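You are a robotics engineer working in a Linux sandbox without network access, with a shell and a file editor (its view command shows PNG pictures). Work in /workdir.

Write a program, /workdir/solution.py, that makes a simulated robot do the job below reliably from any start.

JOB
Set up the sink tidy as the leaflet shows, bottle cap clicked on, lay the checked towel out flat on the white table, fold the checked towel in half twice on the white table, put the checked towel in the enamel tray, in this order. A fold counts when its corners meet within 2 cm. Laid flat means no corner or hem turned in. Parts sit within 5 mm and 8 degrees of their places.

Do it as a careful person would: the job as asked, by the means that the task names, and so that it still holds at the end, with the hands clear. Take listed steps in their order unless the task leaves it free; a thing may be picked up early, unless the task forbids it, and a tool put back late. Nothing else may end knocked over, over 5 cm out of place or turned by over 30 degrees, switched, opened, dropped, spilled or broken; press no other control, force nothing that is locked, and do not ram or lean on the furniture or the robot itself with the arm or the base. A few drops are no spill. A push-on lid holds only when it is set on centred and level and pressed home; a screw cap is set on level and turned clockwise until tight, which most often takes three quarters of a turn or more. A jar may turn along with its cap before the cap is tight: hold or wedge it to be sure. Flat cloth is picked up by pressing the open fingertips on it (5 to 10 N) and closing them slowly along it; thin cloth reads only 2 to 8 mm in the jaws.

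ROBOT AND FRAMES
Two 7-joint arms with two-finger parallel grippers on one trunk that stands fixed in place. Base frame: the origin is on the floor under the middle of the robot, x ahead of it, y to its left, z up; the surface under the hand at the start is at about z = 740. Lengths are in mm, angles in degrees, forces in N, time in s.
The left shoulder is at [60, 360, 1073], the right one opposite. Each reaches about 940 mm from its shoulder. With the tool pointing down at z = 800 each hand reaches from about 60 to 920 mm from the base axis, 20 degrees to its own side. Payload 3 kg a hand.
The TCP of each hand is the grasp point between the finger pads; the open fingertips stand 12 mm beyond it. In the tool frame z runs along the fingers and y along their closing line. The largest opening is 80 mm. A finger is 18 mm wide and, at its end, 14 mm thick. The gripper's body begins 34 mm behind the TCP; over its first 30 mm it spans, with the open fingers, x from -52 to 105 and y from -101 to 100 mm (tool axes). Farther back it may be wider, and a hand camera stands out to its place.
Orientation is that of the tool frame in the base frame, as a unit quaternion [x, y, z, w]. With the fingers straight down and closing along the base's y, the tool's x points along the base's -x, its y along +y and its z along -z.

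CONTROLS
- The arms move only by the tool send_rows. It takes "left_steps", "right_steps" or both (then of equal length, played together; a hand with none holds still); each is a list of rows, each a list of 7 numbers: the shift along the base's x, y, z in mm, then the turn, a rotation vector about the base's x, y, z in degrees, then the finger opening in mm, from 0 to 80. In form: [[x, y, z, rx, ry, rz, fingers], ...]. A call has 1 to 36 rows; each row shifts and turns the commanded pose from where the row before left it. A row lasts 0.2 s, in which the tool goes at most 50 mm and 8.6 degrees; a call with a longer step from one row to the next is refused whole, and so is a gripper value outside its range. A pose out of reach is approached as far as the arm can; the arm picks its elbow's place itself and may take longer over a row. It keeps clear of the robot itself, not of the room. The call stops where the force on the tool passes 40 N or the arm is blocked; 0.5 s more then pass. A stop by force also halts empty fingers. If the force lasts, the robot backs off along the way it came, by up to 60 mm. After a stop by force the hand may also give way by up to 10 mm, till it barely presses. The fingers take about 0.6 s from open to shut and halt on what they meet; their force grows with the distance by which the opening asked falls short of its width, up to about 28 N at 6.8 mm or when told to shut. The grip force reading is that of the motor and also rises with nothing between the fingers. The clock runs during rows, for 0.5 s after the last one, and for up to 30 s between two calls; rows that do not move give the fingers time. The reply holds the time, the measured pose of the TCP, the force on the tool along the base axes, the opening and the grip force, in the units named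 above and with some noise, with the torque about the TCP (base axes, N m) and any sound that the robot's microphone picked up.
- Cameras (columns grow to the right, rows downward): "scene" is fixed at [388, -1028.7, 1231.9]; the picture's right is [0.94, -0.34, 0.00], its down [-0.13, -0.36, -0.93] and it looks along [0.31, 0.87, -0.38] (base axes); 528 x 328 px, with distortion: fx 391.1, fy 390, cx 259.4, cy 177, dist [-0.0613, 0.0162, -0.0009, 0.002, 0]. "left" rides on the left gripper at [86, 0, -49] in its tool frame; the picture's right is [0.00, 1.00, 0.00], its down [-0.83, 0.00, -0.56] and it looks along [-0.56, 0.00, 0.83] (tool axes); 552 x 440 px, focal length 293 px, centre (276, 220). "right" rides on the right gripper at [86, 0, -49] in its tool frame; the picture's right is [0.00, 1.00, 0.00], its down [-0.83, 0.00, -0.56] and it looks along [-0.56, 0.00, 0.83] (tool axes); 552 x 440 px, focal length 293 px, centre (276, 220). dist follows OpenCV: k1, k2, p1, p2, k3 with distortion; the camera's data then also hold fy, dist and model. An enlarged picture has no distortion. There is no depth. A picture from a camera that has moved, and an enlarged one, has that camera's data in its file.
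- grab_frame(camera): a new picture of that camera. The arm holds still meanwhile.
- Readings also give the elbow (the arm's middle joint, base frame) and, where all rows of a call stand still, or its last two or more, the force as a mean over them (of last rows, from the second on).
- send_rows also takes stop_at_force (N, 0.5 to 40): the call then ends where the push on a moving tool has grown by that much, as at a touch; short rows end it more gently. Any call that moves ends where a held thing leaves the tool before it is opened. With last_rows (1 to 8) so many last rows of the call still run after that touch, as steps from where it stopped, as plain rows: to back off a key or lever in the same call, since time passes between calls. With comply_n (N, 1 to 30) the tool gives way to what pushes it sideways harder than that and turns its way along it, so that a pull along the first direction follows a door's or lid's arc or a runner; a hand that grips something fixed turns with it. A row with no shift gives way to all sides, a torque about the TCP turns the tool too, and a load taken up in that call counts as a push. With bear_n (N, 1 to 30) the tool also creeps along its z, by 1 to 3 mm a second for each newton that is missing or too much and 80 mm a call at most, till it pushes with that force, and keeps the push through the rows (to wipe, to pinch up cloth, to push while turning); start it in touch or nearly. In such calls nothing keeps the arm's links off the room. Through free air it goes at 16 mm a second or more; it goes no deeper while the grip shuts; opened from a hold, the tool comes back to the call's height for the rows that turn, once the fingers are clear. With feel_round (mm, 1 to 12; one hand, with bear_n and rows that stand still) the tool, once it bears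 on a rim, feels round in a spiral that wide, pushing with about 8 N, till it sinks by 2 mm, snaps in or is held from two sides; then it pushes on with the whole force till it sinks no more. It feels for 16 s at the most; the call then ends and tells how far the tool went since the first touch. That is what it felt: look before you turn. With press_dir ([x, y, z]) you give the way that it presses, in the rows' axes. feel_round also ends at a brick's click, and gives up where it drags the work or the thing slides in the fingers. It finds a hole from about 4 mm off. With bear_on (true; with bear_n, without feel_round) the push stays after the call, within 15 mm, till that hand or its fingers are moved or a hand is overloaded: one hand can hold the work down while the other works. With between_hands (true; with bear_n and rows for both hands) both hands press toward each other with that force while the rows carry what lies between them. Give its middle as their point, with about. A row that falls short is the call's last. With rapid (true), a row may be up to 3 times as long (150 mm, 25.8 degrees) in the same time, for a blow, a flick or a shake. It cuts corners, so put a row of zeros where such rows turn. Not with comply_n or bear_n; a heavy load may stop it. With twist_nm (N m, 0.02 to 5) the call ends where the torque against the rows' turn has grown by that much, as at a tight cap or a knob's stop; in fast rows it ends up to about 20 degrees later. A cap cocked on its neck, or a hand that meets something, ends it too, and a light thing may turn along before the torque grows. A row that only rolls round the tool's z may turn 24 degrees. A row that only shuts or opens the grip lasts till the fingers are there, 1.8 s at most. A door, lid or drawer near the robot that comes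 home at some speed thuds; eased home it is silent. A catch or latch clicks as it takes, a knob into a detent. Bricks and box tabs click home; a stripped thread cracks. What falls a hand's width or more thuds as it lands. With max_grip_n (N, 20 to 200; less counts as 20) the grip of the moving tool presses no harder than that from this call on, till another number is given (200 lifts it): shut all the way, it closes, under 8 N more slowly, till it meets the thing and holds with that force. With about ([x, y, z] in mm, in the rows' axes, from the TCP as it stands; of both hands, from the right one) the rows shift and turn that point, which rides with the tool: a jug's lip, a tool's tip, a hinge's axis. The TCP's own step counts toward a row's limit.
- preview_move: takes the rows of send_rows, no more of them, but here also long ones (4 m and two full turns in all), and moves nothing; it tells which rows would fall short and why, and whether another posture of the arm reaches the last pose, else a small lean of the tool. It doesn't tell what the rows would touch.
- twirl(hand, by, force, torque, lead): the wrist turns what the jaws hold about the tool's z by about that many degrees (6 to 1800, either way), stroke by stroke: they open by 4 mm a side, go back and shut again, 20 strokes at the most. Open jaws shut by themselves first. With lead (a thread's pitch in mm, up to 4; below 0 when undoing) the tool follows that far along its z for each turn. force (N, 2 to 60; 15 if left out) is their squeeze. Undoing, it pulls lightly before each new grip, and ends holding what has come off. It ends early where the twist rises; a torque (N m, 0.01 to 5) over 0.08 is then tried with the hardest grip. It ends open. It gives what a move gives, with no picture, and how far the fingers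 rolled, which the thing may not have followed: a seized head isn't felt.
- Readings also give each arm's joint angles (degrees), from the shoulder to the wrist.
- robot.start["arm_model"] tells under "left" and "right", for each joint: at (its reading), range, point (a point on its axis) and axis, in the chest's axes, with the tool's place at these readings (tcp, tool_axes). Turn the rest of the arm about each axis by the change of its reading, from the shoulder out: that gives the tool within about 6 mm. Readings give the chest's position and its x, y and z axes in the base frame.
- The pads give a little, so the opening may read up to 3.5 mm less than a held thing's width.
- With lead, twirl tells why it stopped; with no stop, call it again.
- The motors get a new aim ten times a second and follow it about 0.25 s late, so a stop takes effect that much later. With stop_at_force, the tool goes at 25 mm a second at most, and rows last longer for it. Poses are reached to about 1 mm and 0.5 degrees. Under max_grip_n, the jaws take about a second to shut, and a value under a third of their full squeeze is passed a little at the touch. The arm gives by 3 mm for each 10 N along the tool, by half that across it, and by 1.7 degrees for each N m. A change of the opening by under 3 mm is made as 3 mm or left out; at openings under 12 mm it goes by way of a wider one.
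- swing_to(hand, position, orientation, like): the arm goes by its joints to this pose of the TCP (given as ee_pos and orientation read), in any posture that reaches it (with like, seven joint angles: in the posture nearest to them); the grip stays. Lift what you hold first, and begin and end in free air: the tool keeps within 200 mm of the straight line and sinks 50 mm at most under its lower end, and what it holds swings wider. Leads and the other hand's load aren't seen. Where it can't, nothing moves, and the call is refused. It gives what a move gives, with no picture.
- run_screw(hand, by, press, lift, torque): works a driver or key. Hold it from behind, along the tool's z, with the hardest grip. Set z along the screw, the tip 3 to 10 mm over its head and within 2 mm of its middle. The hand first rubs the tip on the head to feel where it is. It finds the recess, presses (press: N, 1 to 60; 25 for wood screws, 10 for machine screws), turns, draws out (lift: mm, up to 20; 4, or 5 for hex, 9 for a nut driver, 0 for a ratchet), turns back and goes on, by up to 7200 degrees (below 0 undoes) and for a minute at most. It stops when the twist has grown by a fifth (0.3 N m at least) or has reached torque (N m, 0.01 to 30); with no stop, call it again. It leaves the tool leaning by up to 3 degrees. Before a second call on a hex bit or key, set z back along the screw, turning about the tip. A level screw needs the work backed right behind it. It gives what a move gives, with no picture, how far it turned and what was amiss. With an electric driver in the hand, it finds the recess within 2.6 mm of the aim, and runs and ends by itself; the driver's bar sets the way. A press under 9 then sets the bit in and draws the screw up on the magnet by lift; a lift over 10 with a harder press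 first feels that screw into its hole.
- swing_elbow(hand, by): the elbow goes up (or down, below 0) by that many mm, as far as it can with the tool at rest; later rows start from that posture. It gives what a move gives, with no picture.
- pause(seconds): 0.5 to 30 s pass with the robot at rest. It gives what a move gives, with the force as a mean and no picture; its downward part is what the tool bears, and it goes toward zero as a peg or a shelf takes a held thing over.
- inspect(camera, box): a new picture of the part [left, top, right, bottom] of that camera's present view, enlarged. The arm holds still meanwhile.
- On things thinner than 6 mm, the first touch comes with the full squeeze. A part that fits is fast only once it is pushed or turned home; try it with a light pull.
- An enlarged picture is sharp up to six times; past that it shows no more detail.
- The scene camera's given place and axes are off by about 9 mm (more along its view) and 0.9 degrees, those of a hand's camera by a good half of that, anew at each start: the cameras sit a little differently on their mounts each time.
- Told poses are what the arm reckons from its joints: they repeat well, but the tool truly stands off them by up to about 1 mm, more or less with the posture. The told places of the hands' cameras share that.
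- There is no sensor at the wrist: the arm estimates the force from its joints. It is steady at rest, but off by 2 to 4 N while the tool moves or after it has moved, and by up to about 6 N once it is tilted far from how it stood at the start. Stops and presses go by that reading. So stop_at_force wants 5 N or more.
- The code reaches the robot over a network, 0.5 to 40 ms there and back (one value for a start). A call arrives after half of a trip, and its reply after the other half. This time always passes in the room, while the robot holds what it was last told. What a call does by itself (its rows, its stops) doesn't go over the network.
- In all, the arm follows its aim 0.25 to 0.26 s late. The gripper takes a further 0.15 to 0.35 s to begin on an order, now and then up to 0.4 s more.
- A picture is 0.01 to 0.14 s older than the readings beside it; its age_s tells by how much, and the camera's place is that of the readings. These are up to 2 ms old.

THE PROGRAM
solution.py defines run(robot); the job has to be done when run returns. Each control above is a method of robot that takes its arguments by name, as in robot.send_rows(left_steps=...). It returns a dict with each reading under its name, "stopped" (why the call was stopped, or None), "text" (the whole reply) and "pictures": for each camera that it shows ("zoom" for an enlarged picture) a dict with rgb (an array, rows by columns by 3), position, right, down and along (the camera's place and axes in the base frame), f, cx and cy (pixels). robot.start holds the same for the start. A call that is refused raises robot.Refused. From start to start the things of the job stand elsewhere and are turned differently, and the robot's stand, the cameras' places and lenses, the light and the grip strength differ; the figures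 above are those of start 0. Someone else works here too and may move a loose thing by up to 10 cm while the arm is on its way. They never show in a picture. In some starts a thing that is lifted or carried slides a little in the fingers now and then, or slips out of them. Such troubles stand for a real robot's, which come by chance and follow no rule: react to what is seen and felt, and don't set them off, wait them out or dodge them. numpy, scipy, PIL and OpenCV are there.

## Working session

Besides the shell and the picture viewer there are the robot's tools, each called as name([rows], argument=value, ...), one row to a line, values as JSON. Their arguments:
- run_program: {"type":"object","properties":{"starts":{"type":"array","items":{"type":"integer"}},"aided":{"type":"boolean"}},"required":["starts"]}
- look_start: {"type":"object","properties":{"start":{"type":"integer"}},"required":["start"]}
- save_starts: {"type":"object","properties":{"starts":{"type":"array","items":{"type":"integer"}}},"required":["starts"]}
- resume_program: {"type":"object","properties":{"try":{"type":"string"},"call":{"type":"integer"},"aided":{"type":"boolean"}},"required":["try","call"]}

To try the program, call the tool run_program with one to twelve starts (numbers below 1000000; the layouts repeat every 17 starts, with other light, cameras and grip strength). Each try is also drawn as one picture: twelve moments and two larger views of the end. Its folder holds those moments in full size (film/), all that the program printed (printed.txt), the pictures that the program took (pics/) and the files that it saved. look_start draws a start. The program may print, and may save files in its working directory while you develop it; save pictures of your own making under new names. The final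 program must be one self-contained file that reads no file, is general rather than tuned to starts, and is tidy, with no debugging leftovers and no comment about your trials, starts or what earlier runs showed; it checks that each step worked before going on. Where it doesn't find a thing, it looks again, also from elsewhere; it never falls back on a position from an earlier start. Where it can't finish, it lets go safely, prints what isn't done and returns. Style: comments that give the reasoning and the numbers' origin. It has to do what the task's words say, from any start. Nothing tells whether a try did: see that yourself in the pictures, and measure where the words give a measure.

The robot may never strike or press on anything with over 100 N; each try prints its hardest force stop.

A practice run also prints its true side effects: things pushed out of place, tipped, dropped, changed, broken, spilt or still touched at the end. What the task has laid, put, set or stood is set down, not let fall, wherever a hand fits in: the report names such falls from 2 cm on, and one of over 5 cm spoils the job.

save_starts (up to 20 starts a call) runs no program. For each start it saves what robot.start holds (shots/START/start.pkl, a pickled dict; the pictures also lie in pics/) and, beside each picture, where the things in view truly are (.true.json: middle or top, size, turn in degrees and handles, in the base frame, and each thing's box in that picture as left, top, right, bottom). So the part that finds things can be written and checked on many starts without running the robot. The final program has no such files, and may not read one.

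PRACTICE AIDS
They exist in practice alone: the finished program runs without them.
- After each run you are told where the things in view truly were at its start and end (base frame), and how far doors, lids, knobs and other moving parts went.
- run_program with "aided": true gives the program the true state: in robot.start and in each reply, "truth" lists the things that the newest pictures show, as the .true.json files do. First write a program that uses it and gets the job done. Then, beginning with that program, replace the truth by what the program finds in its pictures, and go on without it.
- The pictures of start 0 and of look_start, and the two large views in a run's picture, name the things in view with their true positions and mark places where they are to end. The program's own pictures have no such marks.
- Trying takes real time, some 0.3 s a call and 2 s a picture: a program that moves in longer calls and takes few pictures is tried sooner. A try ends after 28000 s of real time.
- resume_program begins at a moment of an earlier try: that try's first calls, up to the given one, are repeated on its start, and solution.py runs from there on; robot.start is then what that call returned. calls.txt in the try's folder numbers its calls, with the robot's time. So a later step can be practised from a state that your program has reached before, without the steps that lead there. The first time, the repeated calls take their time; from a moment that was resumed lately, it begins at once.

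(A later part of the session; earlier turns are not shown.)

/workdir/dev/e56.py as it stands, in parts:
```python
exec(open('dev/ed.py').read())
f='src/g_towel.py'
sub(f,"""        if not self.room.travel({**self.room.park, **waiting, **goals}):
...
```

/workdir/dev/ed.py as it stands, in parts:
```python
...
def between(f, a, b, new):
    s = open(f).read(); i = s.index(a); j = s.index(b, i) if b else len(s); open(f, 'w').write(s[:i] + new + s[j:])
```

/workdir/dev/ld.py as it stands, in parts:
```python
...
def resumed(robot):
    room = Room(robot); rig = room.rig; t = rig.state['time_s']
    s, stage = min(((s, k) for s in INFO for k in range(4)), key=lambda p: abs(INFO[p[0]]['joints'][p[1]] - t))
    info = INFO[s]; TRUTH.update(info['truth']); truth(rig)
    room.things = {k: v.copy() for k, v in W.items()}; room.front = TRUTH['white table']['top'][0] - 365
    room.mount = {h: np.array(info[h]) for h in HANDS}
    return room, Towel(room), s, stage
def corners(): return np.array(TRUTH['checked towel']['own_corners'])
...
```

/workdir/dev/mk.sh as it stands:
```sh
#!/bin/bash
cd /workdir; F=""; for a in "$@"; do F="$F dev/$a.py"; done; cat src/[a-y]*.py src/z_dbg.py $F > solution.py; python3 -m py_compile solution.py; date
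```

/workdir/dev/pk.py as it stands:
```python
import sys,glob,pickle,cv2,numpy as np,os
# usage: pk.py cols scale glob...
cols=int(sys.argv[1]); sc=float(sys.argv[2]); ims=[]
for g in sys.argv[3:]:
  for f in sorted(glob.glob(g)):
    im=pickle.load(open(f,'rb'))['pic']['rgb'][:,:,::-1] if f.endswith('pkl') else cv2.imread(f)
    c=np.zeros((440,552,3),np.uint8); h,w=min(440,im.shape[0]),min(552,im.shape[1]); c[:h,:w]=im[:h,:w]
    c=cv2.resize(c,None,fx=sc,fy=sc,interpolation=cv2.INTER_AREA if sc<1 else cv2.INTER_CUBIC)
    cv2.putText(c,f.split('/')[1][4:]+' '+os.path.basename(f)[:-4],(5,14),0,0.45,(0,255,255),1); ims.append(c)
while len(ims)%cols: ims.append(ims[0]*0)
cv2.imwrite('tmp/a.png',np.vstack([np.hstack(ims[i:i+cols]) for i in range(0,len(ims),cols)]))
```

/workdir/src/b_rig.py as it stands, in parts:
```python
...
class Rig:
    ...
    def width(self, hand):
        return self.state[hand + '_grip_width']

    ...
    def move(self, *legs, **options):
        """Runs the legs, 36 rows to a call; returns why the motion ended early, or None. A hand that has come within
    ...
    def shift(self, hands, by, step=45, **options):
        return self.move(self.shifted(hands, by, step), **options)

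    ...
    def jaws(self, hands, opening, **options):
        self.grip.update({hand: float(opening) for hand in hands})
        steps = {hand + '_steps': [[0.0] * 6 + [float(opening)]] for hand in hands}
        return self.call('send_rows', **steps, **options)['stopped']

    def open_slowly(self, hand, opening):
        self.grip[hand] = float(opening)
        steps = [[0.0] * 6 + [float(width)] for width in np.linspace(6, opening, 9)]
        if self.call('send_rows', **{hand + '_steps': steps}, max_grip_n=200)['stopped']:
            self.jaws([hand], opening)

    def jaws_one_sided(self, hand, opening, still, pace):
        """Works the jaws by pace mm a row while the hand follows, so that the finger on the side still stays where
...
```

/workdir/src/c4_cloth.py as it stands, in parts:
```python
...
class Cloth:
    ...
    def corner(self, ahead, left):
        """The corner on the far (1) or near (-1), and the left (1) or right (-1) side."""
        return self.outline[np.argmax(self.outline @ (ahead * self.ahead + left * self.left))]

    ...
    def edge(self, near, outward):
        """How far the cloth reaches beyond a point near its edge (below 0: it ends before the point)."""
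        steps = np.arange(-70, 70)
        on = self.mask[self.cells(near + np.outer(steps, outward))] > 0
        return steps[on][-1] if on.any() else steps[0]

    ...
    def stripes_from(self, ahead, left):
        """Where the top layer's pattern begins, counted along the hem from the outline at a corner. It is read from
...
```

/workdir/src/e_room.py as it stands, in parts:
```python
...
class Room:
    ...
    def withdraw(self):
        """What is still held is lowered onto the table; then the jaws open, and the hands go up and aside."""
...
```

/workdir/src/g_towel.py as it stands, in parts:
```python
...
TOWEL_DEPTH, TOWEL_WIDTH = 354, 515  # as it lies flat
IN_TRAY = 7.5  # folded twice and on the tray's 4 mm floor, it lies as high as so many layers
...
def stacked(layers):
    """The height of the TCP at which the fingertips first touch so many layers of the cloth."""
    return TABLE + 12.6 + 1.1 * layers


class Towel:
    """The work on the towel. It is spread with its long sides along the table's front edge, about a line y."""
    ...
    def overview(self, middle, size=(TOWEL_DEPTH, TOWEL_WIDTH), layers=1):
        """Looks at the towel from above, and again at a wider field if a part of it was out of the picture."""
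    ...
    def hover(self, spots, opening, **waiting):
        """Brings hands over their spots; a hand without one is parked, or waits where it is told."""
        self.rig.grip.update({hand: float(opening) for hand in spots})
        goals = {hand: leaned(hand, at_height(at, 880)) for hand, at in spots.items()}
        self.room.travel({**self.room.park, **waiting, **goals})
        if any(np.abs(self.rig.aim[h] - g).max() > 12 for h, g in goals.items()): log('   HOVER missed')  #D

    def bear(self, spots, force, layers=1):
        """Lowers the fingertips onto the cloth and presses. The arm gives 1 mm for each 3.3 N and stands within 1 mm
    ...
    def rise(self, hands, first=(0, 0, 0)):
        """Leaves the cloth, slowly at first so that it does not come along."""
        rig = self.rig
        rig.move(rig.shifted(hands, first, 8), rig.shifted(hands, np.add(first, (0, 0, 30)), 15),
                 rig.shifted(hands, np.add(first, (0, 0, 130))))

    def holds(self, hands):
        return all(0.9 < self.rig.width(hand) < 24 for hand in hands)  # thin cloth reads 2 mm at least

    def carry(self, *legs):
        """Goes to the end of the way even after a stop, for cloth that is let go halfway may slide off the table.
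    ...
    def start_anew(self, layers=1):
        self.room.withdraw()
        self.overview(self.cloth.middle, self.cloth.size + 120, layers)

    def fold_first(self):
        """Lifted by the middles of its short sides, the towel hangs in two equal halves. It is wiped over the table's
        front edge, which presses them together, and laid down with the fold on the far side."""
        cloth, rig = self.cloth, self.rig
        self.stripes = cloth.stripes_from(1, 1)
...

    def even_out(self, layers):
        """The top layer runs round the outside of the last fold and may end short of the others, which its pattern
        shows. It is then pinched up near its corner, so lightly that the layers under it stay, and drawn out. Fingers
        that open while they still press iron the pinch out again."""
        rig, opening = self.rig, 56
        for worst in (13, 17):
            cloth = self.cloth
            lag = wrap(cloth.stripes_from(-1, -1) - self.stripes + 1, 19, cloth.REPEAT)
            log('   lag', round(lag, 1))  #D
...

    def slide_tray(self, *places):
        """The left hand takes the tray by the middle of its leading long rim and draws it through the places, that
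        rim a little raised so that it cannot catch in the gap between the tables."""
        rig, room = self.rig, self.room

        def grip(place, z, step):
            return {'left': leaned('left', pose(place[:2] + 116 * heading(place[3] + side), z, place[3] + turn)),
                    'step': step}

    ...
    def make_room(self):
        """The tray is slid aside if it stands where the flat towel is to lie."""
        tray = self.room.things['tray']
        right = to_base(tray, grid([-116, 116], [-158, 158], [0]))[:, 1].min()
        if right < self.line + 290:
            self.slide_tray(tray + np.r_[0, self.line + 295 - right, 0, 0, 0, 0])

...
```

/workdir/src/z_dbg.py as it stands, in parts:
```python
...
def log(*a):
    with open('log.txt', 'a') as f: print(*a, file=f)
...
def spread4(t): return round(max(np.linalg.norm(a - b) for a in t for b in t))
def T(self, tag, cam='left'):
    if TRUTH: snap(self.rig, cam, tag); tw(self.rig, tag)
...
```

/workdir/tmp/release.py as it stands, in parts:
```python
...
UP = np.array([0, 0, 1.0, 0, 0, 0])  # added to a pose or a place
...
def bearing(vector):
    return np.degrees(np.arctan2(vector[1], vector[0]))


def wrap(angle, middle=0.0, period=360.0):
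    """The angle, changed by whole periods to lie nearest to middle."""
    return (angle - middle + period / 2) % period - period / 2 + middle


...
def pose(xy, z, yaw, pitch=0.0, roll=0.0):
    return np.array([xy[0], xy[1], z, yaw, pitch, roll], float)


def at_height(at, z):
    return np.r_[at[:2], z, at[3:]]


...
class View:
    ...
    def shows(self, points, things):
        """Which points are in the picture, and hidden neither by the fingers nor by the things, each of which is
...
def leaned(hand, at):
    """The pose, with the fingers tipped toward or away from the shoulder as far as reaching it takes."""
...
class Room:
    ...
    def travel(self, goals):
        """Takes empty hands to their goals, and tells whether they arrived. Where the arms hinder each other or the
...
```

```bash
cd /workdir && grep -A8 "tube 21" runs/065_start88/log.txt | grep -v cloth| cut -c1-140 | head -3; grep -A2 "tube 22" runs/055_start76/log.txt runs/053_start41/log.txt | cut -c1-160; cat > dev/pin.py <<'E'
def R(tag, b):
    c = corners(); a = c - c[1]; print(tag, (a - b)[[0, 2, 3], 1].astype(int).tolist(), end='; ')
def try_load(self, trials):
    rig = self.rig; cl = self.cloth; ahead, left = cl.ahead, cl.left; tray = self.room.things['tray']
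    c = corners(); b = c - c[1]
    near = cl.middle + TOWEL_WIDTH / 4 * left; fold = near + cl.edge(near, left) * left
    at = lambda xy, z, step: {'left': leaned('left', pose(xy, z, bearing(ahead))), 'step': step}
    pin = {'right': leaned('right', pose(cl.corner(-1, -1) + 45 * ahead + 35 * left, stacked(0), bearing(left)))}
    for k, (inner, force, roll) in enumerate(trials):
        hold = fold - inner * left; opening = inner + 15
        spot = {'left': at(hold + opening / 2 * left, stacked(0), 0)['left'] - np.r_[np.zeros(5), roll]}
        if not k:
            rig.grip.update(left=float(opening), right=50.0)
            self.room.travel({h: leaned(h, at_height(p, 880)) for h, p in {**spot, **pin}.items()})
            self.bear(pin, 9, 4)
        else:
            rig.shift(['left'], (0, 0, 25), 12); rig.jaws(['left'], opening)
        self.bear(spot, force, 2); z = rig.aim['left'][2]
        rig.jaws_one_sided('left', 0, -left, 6); w = [rig.width('left')]
        self.carry(at(hold - 3 * left, 785, 10)); w.append(rig.width('left')); T(self, f'lifted{inner}'); print((inner, force, roll), w, end=' '); R('', b)
        if k < len(trials) - 1:
            rig.move(at(hold, stacked(4), 10)); rig.jaws_one_sided('left', opening, -left, 10); T(self, 'opened'); R('open', b)
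    self.rise(['right']); T(self, 'free'); R('free', b)
    end = tray[:2] + (TOWEL_WIDTH / 4 - inner + 10) * left
    self.carry(at(hold + 25 * left, 806, 10), at(end - 60 * left, 806, 16), at(end, 776, 10)); w.append(rig.width('left'))
    rig.jaws(['left'], 40)
    self.rise(['left'], (*(12 * left), 4))
    self.overview(tray[:2], (270, 360), IN_TRAY); R('end', b)
    print(w, spread4(corners()))
def run(robot):
    room, towel, s, stage = resumed(robot); rig = room.rig
    T(towel, 'before'); c = corners()
    towel.overview(c[1, :2] + [88, 128], (230, 320), 4)
    try_load(towel, [(26, 9, 2), (21, 9, 2), (31, 9, 2), (26, 9, 4), (21, 9, 4), (26, 9, 2)])
E
dev/mk.sh info055 ld pin
```

```text
   tube 21 8.5
   dragged 2.9
  [767] towel load [[432, 344, 749], [430, 348, 748], [433, 370, 751], [434, 354, 752]] 763.0 0.26 sides [5, 22, 16, 11] spread 26 w 80.0 79
runs/055_start76/log.txt:   tube 22 5.4
runs/055_start76/log.txt-   dragged 2.0
runs/055_start76/log.txt-  [543] towel load [[447, 433, 748], [445, 438, 745], [449, 465, 754], [453, 444, 752]] 764.0 0.27 sides [6, 29, 21, 13] spread 33 w 79
--
runs/053_start41/log.txt:   tube 22 3.8
runs/053_start41/log.txt-   dragged 1.8
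runs/053_start41/log.txt-  [493] towel load [[382, 187, 746], [378, 192, 745], [389, 252, 753], [387, 220, 769]] 770.0 0.25 sides [6, 62, 36, 41] spread 66 w 79
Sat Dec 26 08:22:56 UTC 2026
```

resume_program(try="055_start75", call=231, aided=true)

```text
start 75: the program ran to its end; ended at 598 s after 79 calls; force stops 0; side effects: none; picture: runs/069_start75/film.png
truly, at the start (base frame, mm): sink tidy middle [502.0, -379.0, 756.0], turned -31.0 degrees; dish sponge middle [674.0, -426.0, 769.0], turned 11.0 degrees; brush cup middle [532.0, -203.0, 773.0], turned -119.0 degrees; pot brush middle [433.0, -514.0, 790.0], turned 130.0 degrees; soap bottle middle [699.0, -209.0, 797.0], turned -104.0 degrees; bottle cap middle [743.0, -335.0, 753.0], turned -171.0 degrees; checked towel middle [579.0, 33.0, 753.0], its own corners [[400.0, -35.0, 741.0], [715.0, -116.0, 741.0], [758.0, 95.0, 746.0], [443.0, 183.0, 741.0]], 39% lying open; white table top [725.0, 20.0, 740.0], turned 90.0 degrees; towel tray top [568.0, 336.0, 744.0], turned -77.0 degrees; enamel tray middle [568.0, 336.0, 754.0], turned -77.0 degrees
truly, at the end (base frame, mm): sink tidy middle [502.0, -379.0, 756.0], turned -31.0 degrees; dish sponge middle [521.0, -347.0, 775.0], turned -31.0 degrees; brush cup middle [461.0, -372.0, 779.0], turned -140.0 degrees; pot brush middle [460.0, -371.0, 800.0], turned 149.0 degrees; soap bottle middle [527.0, -413.0, 803.0], turned -33.0 degrees; bottle cap middle [527.0, -413.0, 860.0], turned 172.0 degrees; checked towel middle [484.0, 329.0, 747.0], its own corners [[398.0, 203.0, 746.0], [395.0, 205.0, 745.0], [401.0, 220.0, 751.0], [399.0, 208.0, 752.0]], 26% lying open; white table top [725.0, 20.0, 740.0],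 turned 90.0 degrees; towel tray top [496.0, 319.0, 744.0], turned 0.0 degrees; enamel tray middle [496.0, 319.0, 754.0], turned 0.0 degrees
(26, 9, 2) [3.1, 3.1]  [0, 1, 1]; open [0, 1, 1]; (21, 9, 2) [3.1, 3.1]  [0, 1, 1]; open [0, 1, 1]; (31, 9, 2) [6.7, 3.6]  [1, 1, 1]; open [0, 1, 1]; (26, 9, 4) [8.1, 3.4]  [0, 1, 1]; open [0, 1, 1]; (21, 9, 4) [3.6, 3.1]  [0, 1, 2]; open [0, 1, 1]; (26, 9, 2) [7.8, 3.1]  [0, 1, 1]; free [-1, 2, -1]; end [1, 14, 5]; [7.8, 3.1, 3.1] 18
```

```bash
cd /workdir && grep "bear\|STOP" runs/069_start75/log.txt | cut -c1-150; python3 dev/pk.py 5 0.66 'runs/069_start75/00[3-9]*.pkl' 'runs/069_start75/01*.pkl'
```

```text
   bear 9 [[6.9]] [754.9]
   bear 9 [[3.0], [7.3]] [751.6]
   bear 9 [[4.3], [7.0]] [751.6]
   bear 9 [[5.9], [9.0]] [751.6]
   bear 9 [[2.0], [4.7], [7.4]] [750.5]
   bear 9 [[4.7], [6.0], [8.7]] [750.5]
   bear 9 [[2.5], [4.5], [7.9]] [750.5]
```

View /workdir/tmp/a.png

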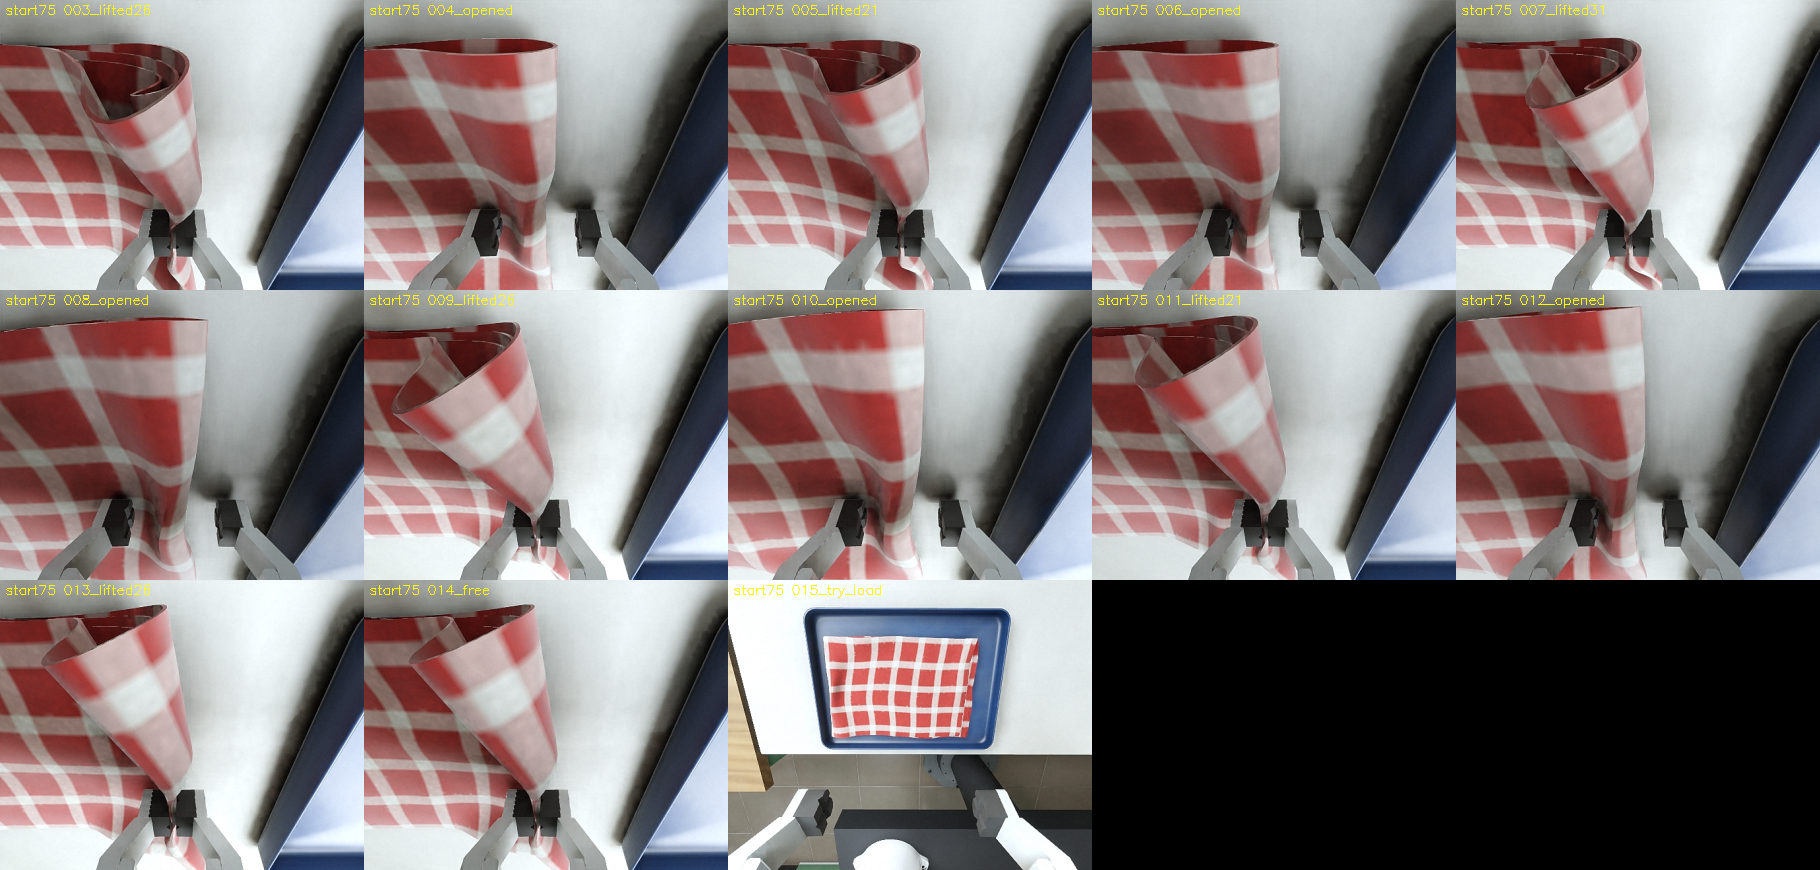

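```bash
cd /workdir && python3 - <<'E'
exec(open('dev/ed.py').read())
between('src/g_towel.py', "    def even_out(self, layers):", "    def slide_tray(self, *places):", '''    def pinch_top(self, spot, opening, layers):
        """The lightest press that gathers anything takes the top layer alone. Gives the height at which it bore."""
        rig = self.rig
        self.hover({'left': spot}, opening)
        for force in (2.5, 4.5, 6.5):
            rig.jaws(['left'], opening)
            self.bear({'left': spot}, force, layers + 0.5)
            borne = rig.aim['left'][2]
            rig.jaws(['left'], 0, max_grip_n=20)
            log('   top', rig.width('left'))  #D
            if self.holds(['left']):
                break
            rig.shift(['left'], (0, 0, 30), 10)
        return borne

    def even_out(self, layers):
        """The top layer runs round the outside of the last fold and may end short of the others, which its pattern
        shows. It is then pinched up near its corner and drawn out. Fingers that open while they still press iron the
        pinch out again."""
        rig, opening, inset = self.rig, 56, 14
        for worst in (13, 16, 18):
            cloth = self.cloth
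            lag = wrap(cloth.stripes_from(-1, -1) - self.stripes + 1, 19, cloth.REPEAT)
            log('   lag', round(lag, 1))  #D
            if lag < worst:
                return
            spot = cloth.corner(-1, -1) + 50 * cloth.ahead + (lag + inset) * cloth.left

            def at(out, z, step=4):
                return {'left': leaned('left', pose(spot - out * cloth.left, z, cloth.turn - 90)), 'step': step}

            z = self.pinch_top(at(0, stacked(layers))['left'], opening, layers)
            if 0.9 < rig.width('left') < 9:
                self.carry(at(0, z + 8), at(lag - 3, z + 8), at(lag - 3, z - 1.5))
            else:  # a thicker pinch has more layers, and leaves a crease that would take them along again
                inset += 35
            rig.open_slowly('left', opening)
            self.rise(['left'])
            self.overview(cloth.middle, (230, 320), layers)

''')
s=open('dev/drop.py').read()
s=s.replace("""    room.withdraw()""","""        room.withdraw()
    try:
        towel = Towel(room); towel.make_room(); towel.overview(room.towel, (420, 330))
        for step in (towel.lay_flat, towel.fold_twice, towel.put_in_tray): step()
    except (GiveUp, robot.Refused) as trouble:
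        print('GAVE UP', trouble); log('GAVE UP', trouble)
    room.withdraw()""").replace('0.42','0.33')
open('dev/drop2.py','w').write(s)
E
grep -n "def even_out" -B2 src/g_towel.py; grep -n "def slide_tray" -B4 src/g_towel.py; cat dev/ed.py; dev/mk.sh drop2 && python3 dev/undef.py; cat src/e_room.py
```

```text
368-        return borne
369-
370:    def even_out(self, layers):
391-            rig.open_slowly('left', opening)
392-            self.rise(['left'])
393-            self.overview(cloth.middle, (230, 320), layers)
394-
395:    def slide_tray(self, *places):
def sub(f, a, b):
    s = open(f).read(); assert s.count(a) == 1, (f, a, s.count(a)); open(f, 'w').write(s.replace(a, b))
def between(f, a, b, new):
    s = open(f).read(); i = s.index(a); j = s.index(b, i) if b else len(s); open(f, 'w').write(s[:i] + new + s[j:])
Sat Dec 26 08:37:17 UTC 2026
undefined set()
unused ['run', 'run', '__init__', '__init__', '__init__', '__init__', '__init__', '__init__'] []
unread attrs set()
self attrs unknown {'REPEAT', 'SHAPE', 'ORIGIN'}
long lines [1901, 1916, 1931, 1939, 1942, 1949, 1951, 1954, 1969]
# ---- The table and what stands on it ----

# For the left and the right hand: high enough to clear the leaflet, and together they show the whole table.
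SURVEY = [(pose((480, 380), 1150, 0, 16), pose((470, -340), 1150, 0, 16)),
          (pose((660, 300), 1130, 0, 12), pose((690, -260), 1130, 0, 12)),
          (pose((560, 560), 1130, -70, 14), pose((680, -450), 1130, 30, 12)),
          (pose((560, 200), 1130, -160, 16), pose((520, -300), 1140, 160, 14))]


class Room:
    """What is known of the table and the things on it, and ways that keep clear of them."""

    def __init__(self, robot):
        self.rig = Rig(robot)
        self.mount = {hand: np.zeros(6) for hand in HANDS}
        self.things = {}
        self.seated = []  # the parts that sit in the tidy
        self.front = self.right = None  # x of the table's front edge, y of its right one
        self.towel = None  # its middle
        self.park = {'left': pose((440, 620), 1020, -45), 'right': pose((480, -380), 1060, 45)}

    def others(self, *names):
        return {name: place for name, place in self.things.items() if name not in names}

    def look(self, hand):
        picture = self.rig.call('grab_frame', camera=hand)['pictures'][hand]
        keep(self.rig, picture)  #D
        return View(picture, self.rig.width(hand), self.mount[hand])

    def way(self, hand, goal):
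        """The corners of the lowest way to the goal that clears the things: up, across and down."""
        start = self.rig.aim[hand]
        points = hand_points(max(self.rig.grip[hand], 40))
        for level in max(min(start[2], goal[2]), 830) + np.arange(0, 300, 15):
            ends = [at if at[2] >= level else leaned(hand, at_height(at, level)) for at in (start, goal)]
            if clearance(np.linspace(*ends, 14)[1:-1], points, self.things).min() > 20:
                break
        return [*ends, goal]

    def travel(self, goals):
        """Takes empty hands to their goals, and tells whether they arrived. Where the arms hinder each other or the
        joints wind up, each goes alone."""
        rig = self.rig
        ways = {hand: self.way(hand, goal) for hand, goal in goals.items()}
        if rig.move(*[{hand: ways[hand][k] for hand in goals} for k in range(3)]):
            for hand, goal in [*goals.items()] * 2:
                rig.unwind(hand)
                if np.abs(rig.aim[hand] - goal).max() > 3 and rig.move(*[{hand: at} for at in self.way(hand, goal)]):
                    if min(rig.aim[hand][2], goal[2]) > 1000:  # a swing may sag by 50 mm
                        rig.swing(hand, goal)
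        for hand in goals:
            if rig.aim[hand][2] > 850:
                rig.unwind(hand)
        return all(np.abs(rig.aim[hand] - goal).max() < 12 for hand, goal in goals.items())

    def withdraw(self):
        """What is still held is lowered onto the table; then the jaws open, and the hands go up and aside."""
        rig = self.rig
        holding = [hand for hand in HANDS if rig.grip[hand] == 0 and rig.width(hand) > 0.9]
        if holding:
            if min(rig.aim[hand][0] for hand in holding) < self.front:
                rig.shift(holding, (250, 0, 0), 20)
            rig.move({**{hand: at_height(rig.aim[hand], TABLE + 24) for hand in holding}, 'step': 10}, stop_at_force=8)
        rig.jaws(HANDS, 76, max_grip_n=200)
        rig.move({hand: at_height(rig.aim[hand], max(rig.aim[hand][2], 900)) for hand in HANDS})
        self.travel(self.park)

    def orbit(self, hand, target, distance, count, pitches=(0, 15, -12, 30, 42)):
        """Yields views of the target from so many sides."""
        yaws = middle_yaw(hand, target) + np.arange(-135, 136, 15)
        poses = [viewpoint(hand, target, distance, yaw, pitches, self.things) for yaw in yaws]
        poses = [at for at in poses if at is not None]
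        if poses and abs(poses[-1][3] - self.rig.aim[hand][3]) < abs(poses[0][3] - self.rig.aim[hand][3]):
            poses.reverse()
        self.rig.grip[hand] = 80.0
        for k in np.unique(np.linspace(0, len(poses) - 1, count).round()) if poses else []:
            self.travel({hand: poses[int(k)]})
            yield self.look(hand)

    def far_views(self, shift=0):
        """Views of the whole table, by hand; with a shift they are taken from somewhere else."""
        views = {hand: [] for hand in HANDS}
        self.rig.grip.update(left=80.0, right=80.0)
        for poses in SURVEY:
            self.travel({hand: at + np.r_[-shift, shift, np.zeros(4)] for hand, at in zip(HANDS, poses)})
            for hand in HANDS:
                views[hand].append(self.look(hand))
        return views

    def area(self, name):
        """The corners of the part of the table where the thing can be."""
        if name == 'tray':
            return np.array([[self.front + 80, 100], [self.front + 620, 900]])
        return np.array([[self.front + 12, self.right + 12], [self.things['leaflet'][0] + 50, 100]])

    def find_table(self, views):
        self.front = table_edge(views, 0, np.arange(150, 600, 1.5), np.arange(-480, -100, 20))
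        if self.front is None:
            return False
        self.right = table_edge(views, 1, np.arange(-800, -400, 1.5), self.front + np.arange(20, 400, 20))
        leaflet = locate_leaflet(views, self.front)
        self.things = {} if leaflet is None else {'leaflet': leaflet}
        return self.right is not None and leaflet is not None

    def calibrate(self, hand, name, far, distance):
        """Finds a big thing and circles it. Seen from all sides, near and far, its edges tell both where it is and
        how the camera really sits. The near views are added to the far ones."""
        turns = np.array([(yaw, 0.0, 0.0) for yaw in range(0, 180, 10)])
        place, like = search(name, far, plan_grid(*self.area(name), 10), turns, 1)[0]
        near = list(self.orbit(hand, place[:3] + [0, 0, 30], distance, 4)) if like > 0.4 else []
        if len(near) < 3:
            return False
        fits = []
        for turn in (0, 180):  # the colours do not tell the tidy's front from its back
            mount = self.mount[hand].copy()
            for view in near:
                view.correct(mount)
            guess = place + [0, 0, 0, turn, 0, 0]
            fits.append((*fit(name, guess, near, {}, (0, 1, 3), (16, 9, 4, 2.5, 2), mount), mount))
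        place, _, mount = max(fits, key=lambda result: result[1])
        far += near
        for view in far:
            view.correct(mount)
        place, met = fit(name, place, far, self.others(name), (0, 1, 3), (9, 4, 2.5, 2, 2), mount)
        log('   calibrated', name, round(float(like), 2), [round(f[1], 2) for f in fits], round(met, 2), mount.round(1))  #D
        if met > 0.72:
            self.things[name], self.mount[hand] = place, mount
        return met > 0.72

    def survey(self):
        """Finds the table's edges and all the things; the right camera is set by the tidy, the left by the tray."""
        for shift in (0, 35, -35):
            views = self.far_views(shift)
            if (self.find_table(views['right']) and self.calibrate('right', 'tidy', views['right'], 240)
                    and self.calibrate('left', 'tray', views['left'], 350)):
                break
        else:
            raise GiveUp('the table, the leaflet, the tidy or the tray is not to be seen')
        across = self.front + np.arange(-30, 30)  # once more, now that the camera's place is known
        self.front = table_edge(views['right'], 0, across, np.arange(-480, -100, 20)) or self.front
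        cloth = max((Cloth(view) for view in views['left'][:len(SURVEY)]), key=lambda cloth: cloth.area)
        self.towel = cloth.middle if cloth.area else np.array([self.front + 250, 50])
        order = ('bottle', 'sponge', 'brush', 'cap', 'cup')  # the plainest first, for each rules its place out
        for name in order:
            place = locate(name, views['right'], self.things, *self.area(name))
            if place is not None:
                self.things[name] = place
        for name in order:
            if name not in self.things:
                self.find(name, self.area(name).mean(axis=0))
        errors(self)  #D

    def find(self, name, near):
        """Looks for a thing that has been moved or has fallen: first around a point, then all over the table, and
        at last from close by. What sits in the tidy has gone along with it."""
        hand = 'left' if name == 'tray' else 'right'
        riders = self.seated if name == 'tidy' else []
        others, fallen = self.others(name, *riders), name in LYING
        low, high = self.area(name)
        views = list(self.orbit(hand, np.r_[near, TABLE + 30], 400, 3))
        # Someone may have moved it by 100 mm, and a part that falls may roll a little farther.
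        place = locate(name, views, others, np.maximum(low, near - 170), np.minimum(high, near + 170), fallen)
        if place is None:
            place = locate(name, self.far_views(20)[hand], others, low, high, fallen)
        if place is None:
            raise GiveUp(f'the {name} is not to be found')
        for part in riders:
            self.things[part] = np.r_[to_base(place, to_own(self.things[name], self.things[part][:3])), place[3:]]
        self.things[name] = place
        if name != 'tray':
            middle = to_base(place, middle_of(name))
            views = list(self.orbit(hand, middle, 230, 3))
            closer = locate(name, views, self.others(name), middle[:2] - 21, middle[:2] + 21, fallen)
            self.things[name] = place if closer is None else closer
        errors(self, name)  #D

    def confirm(self, name, views):
        """Whether the views show the thing within a few mm of where it was thought; its place is refined."""
        before = self.things[name]
        place, met = fit(name, before, views, self.others(name), loose(name), (12, 5, 2.5, 2))
        log('   confirm', name, (place - before)[[0, 1, 3]].round(1).tolist(), round(met, 2), round(float(likeness(name, place[None], views)[0]), 2))  #D
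        if met < 0.5 or np.linalg.norm(place[:2] - before[:2]) > 12:
            return False
        self.things[name] = place
        return True
```

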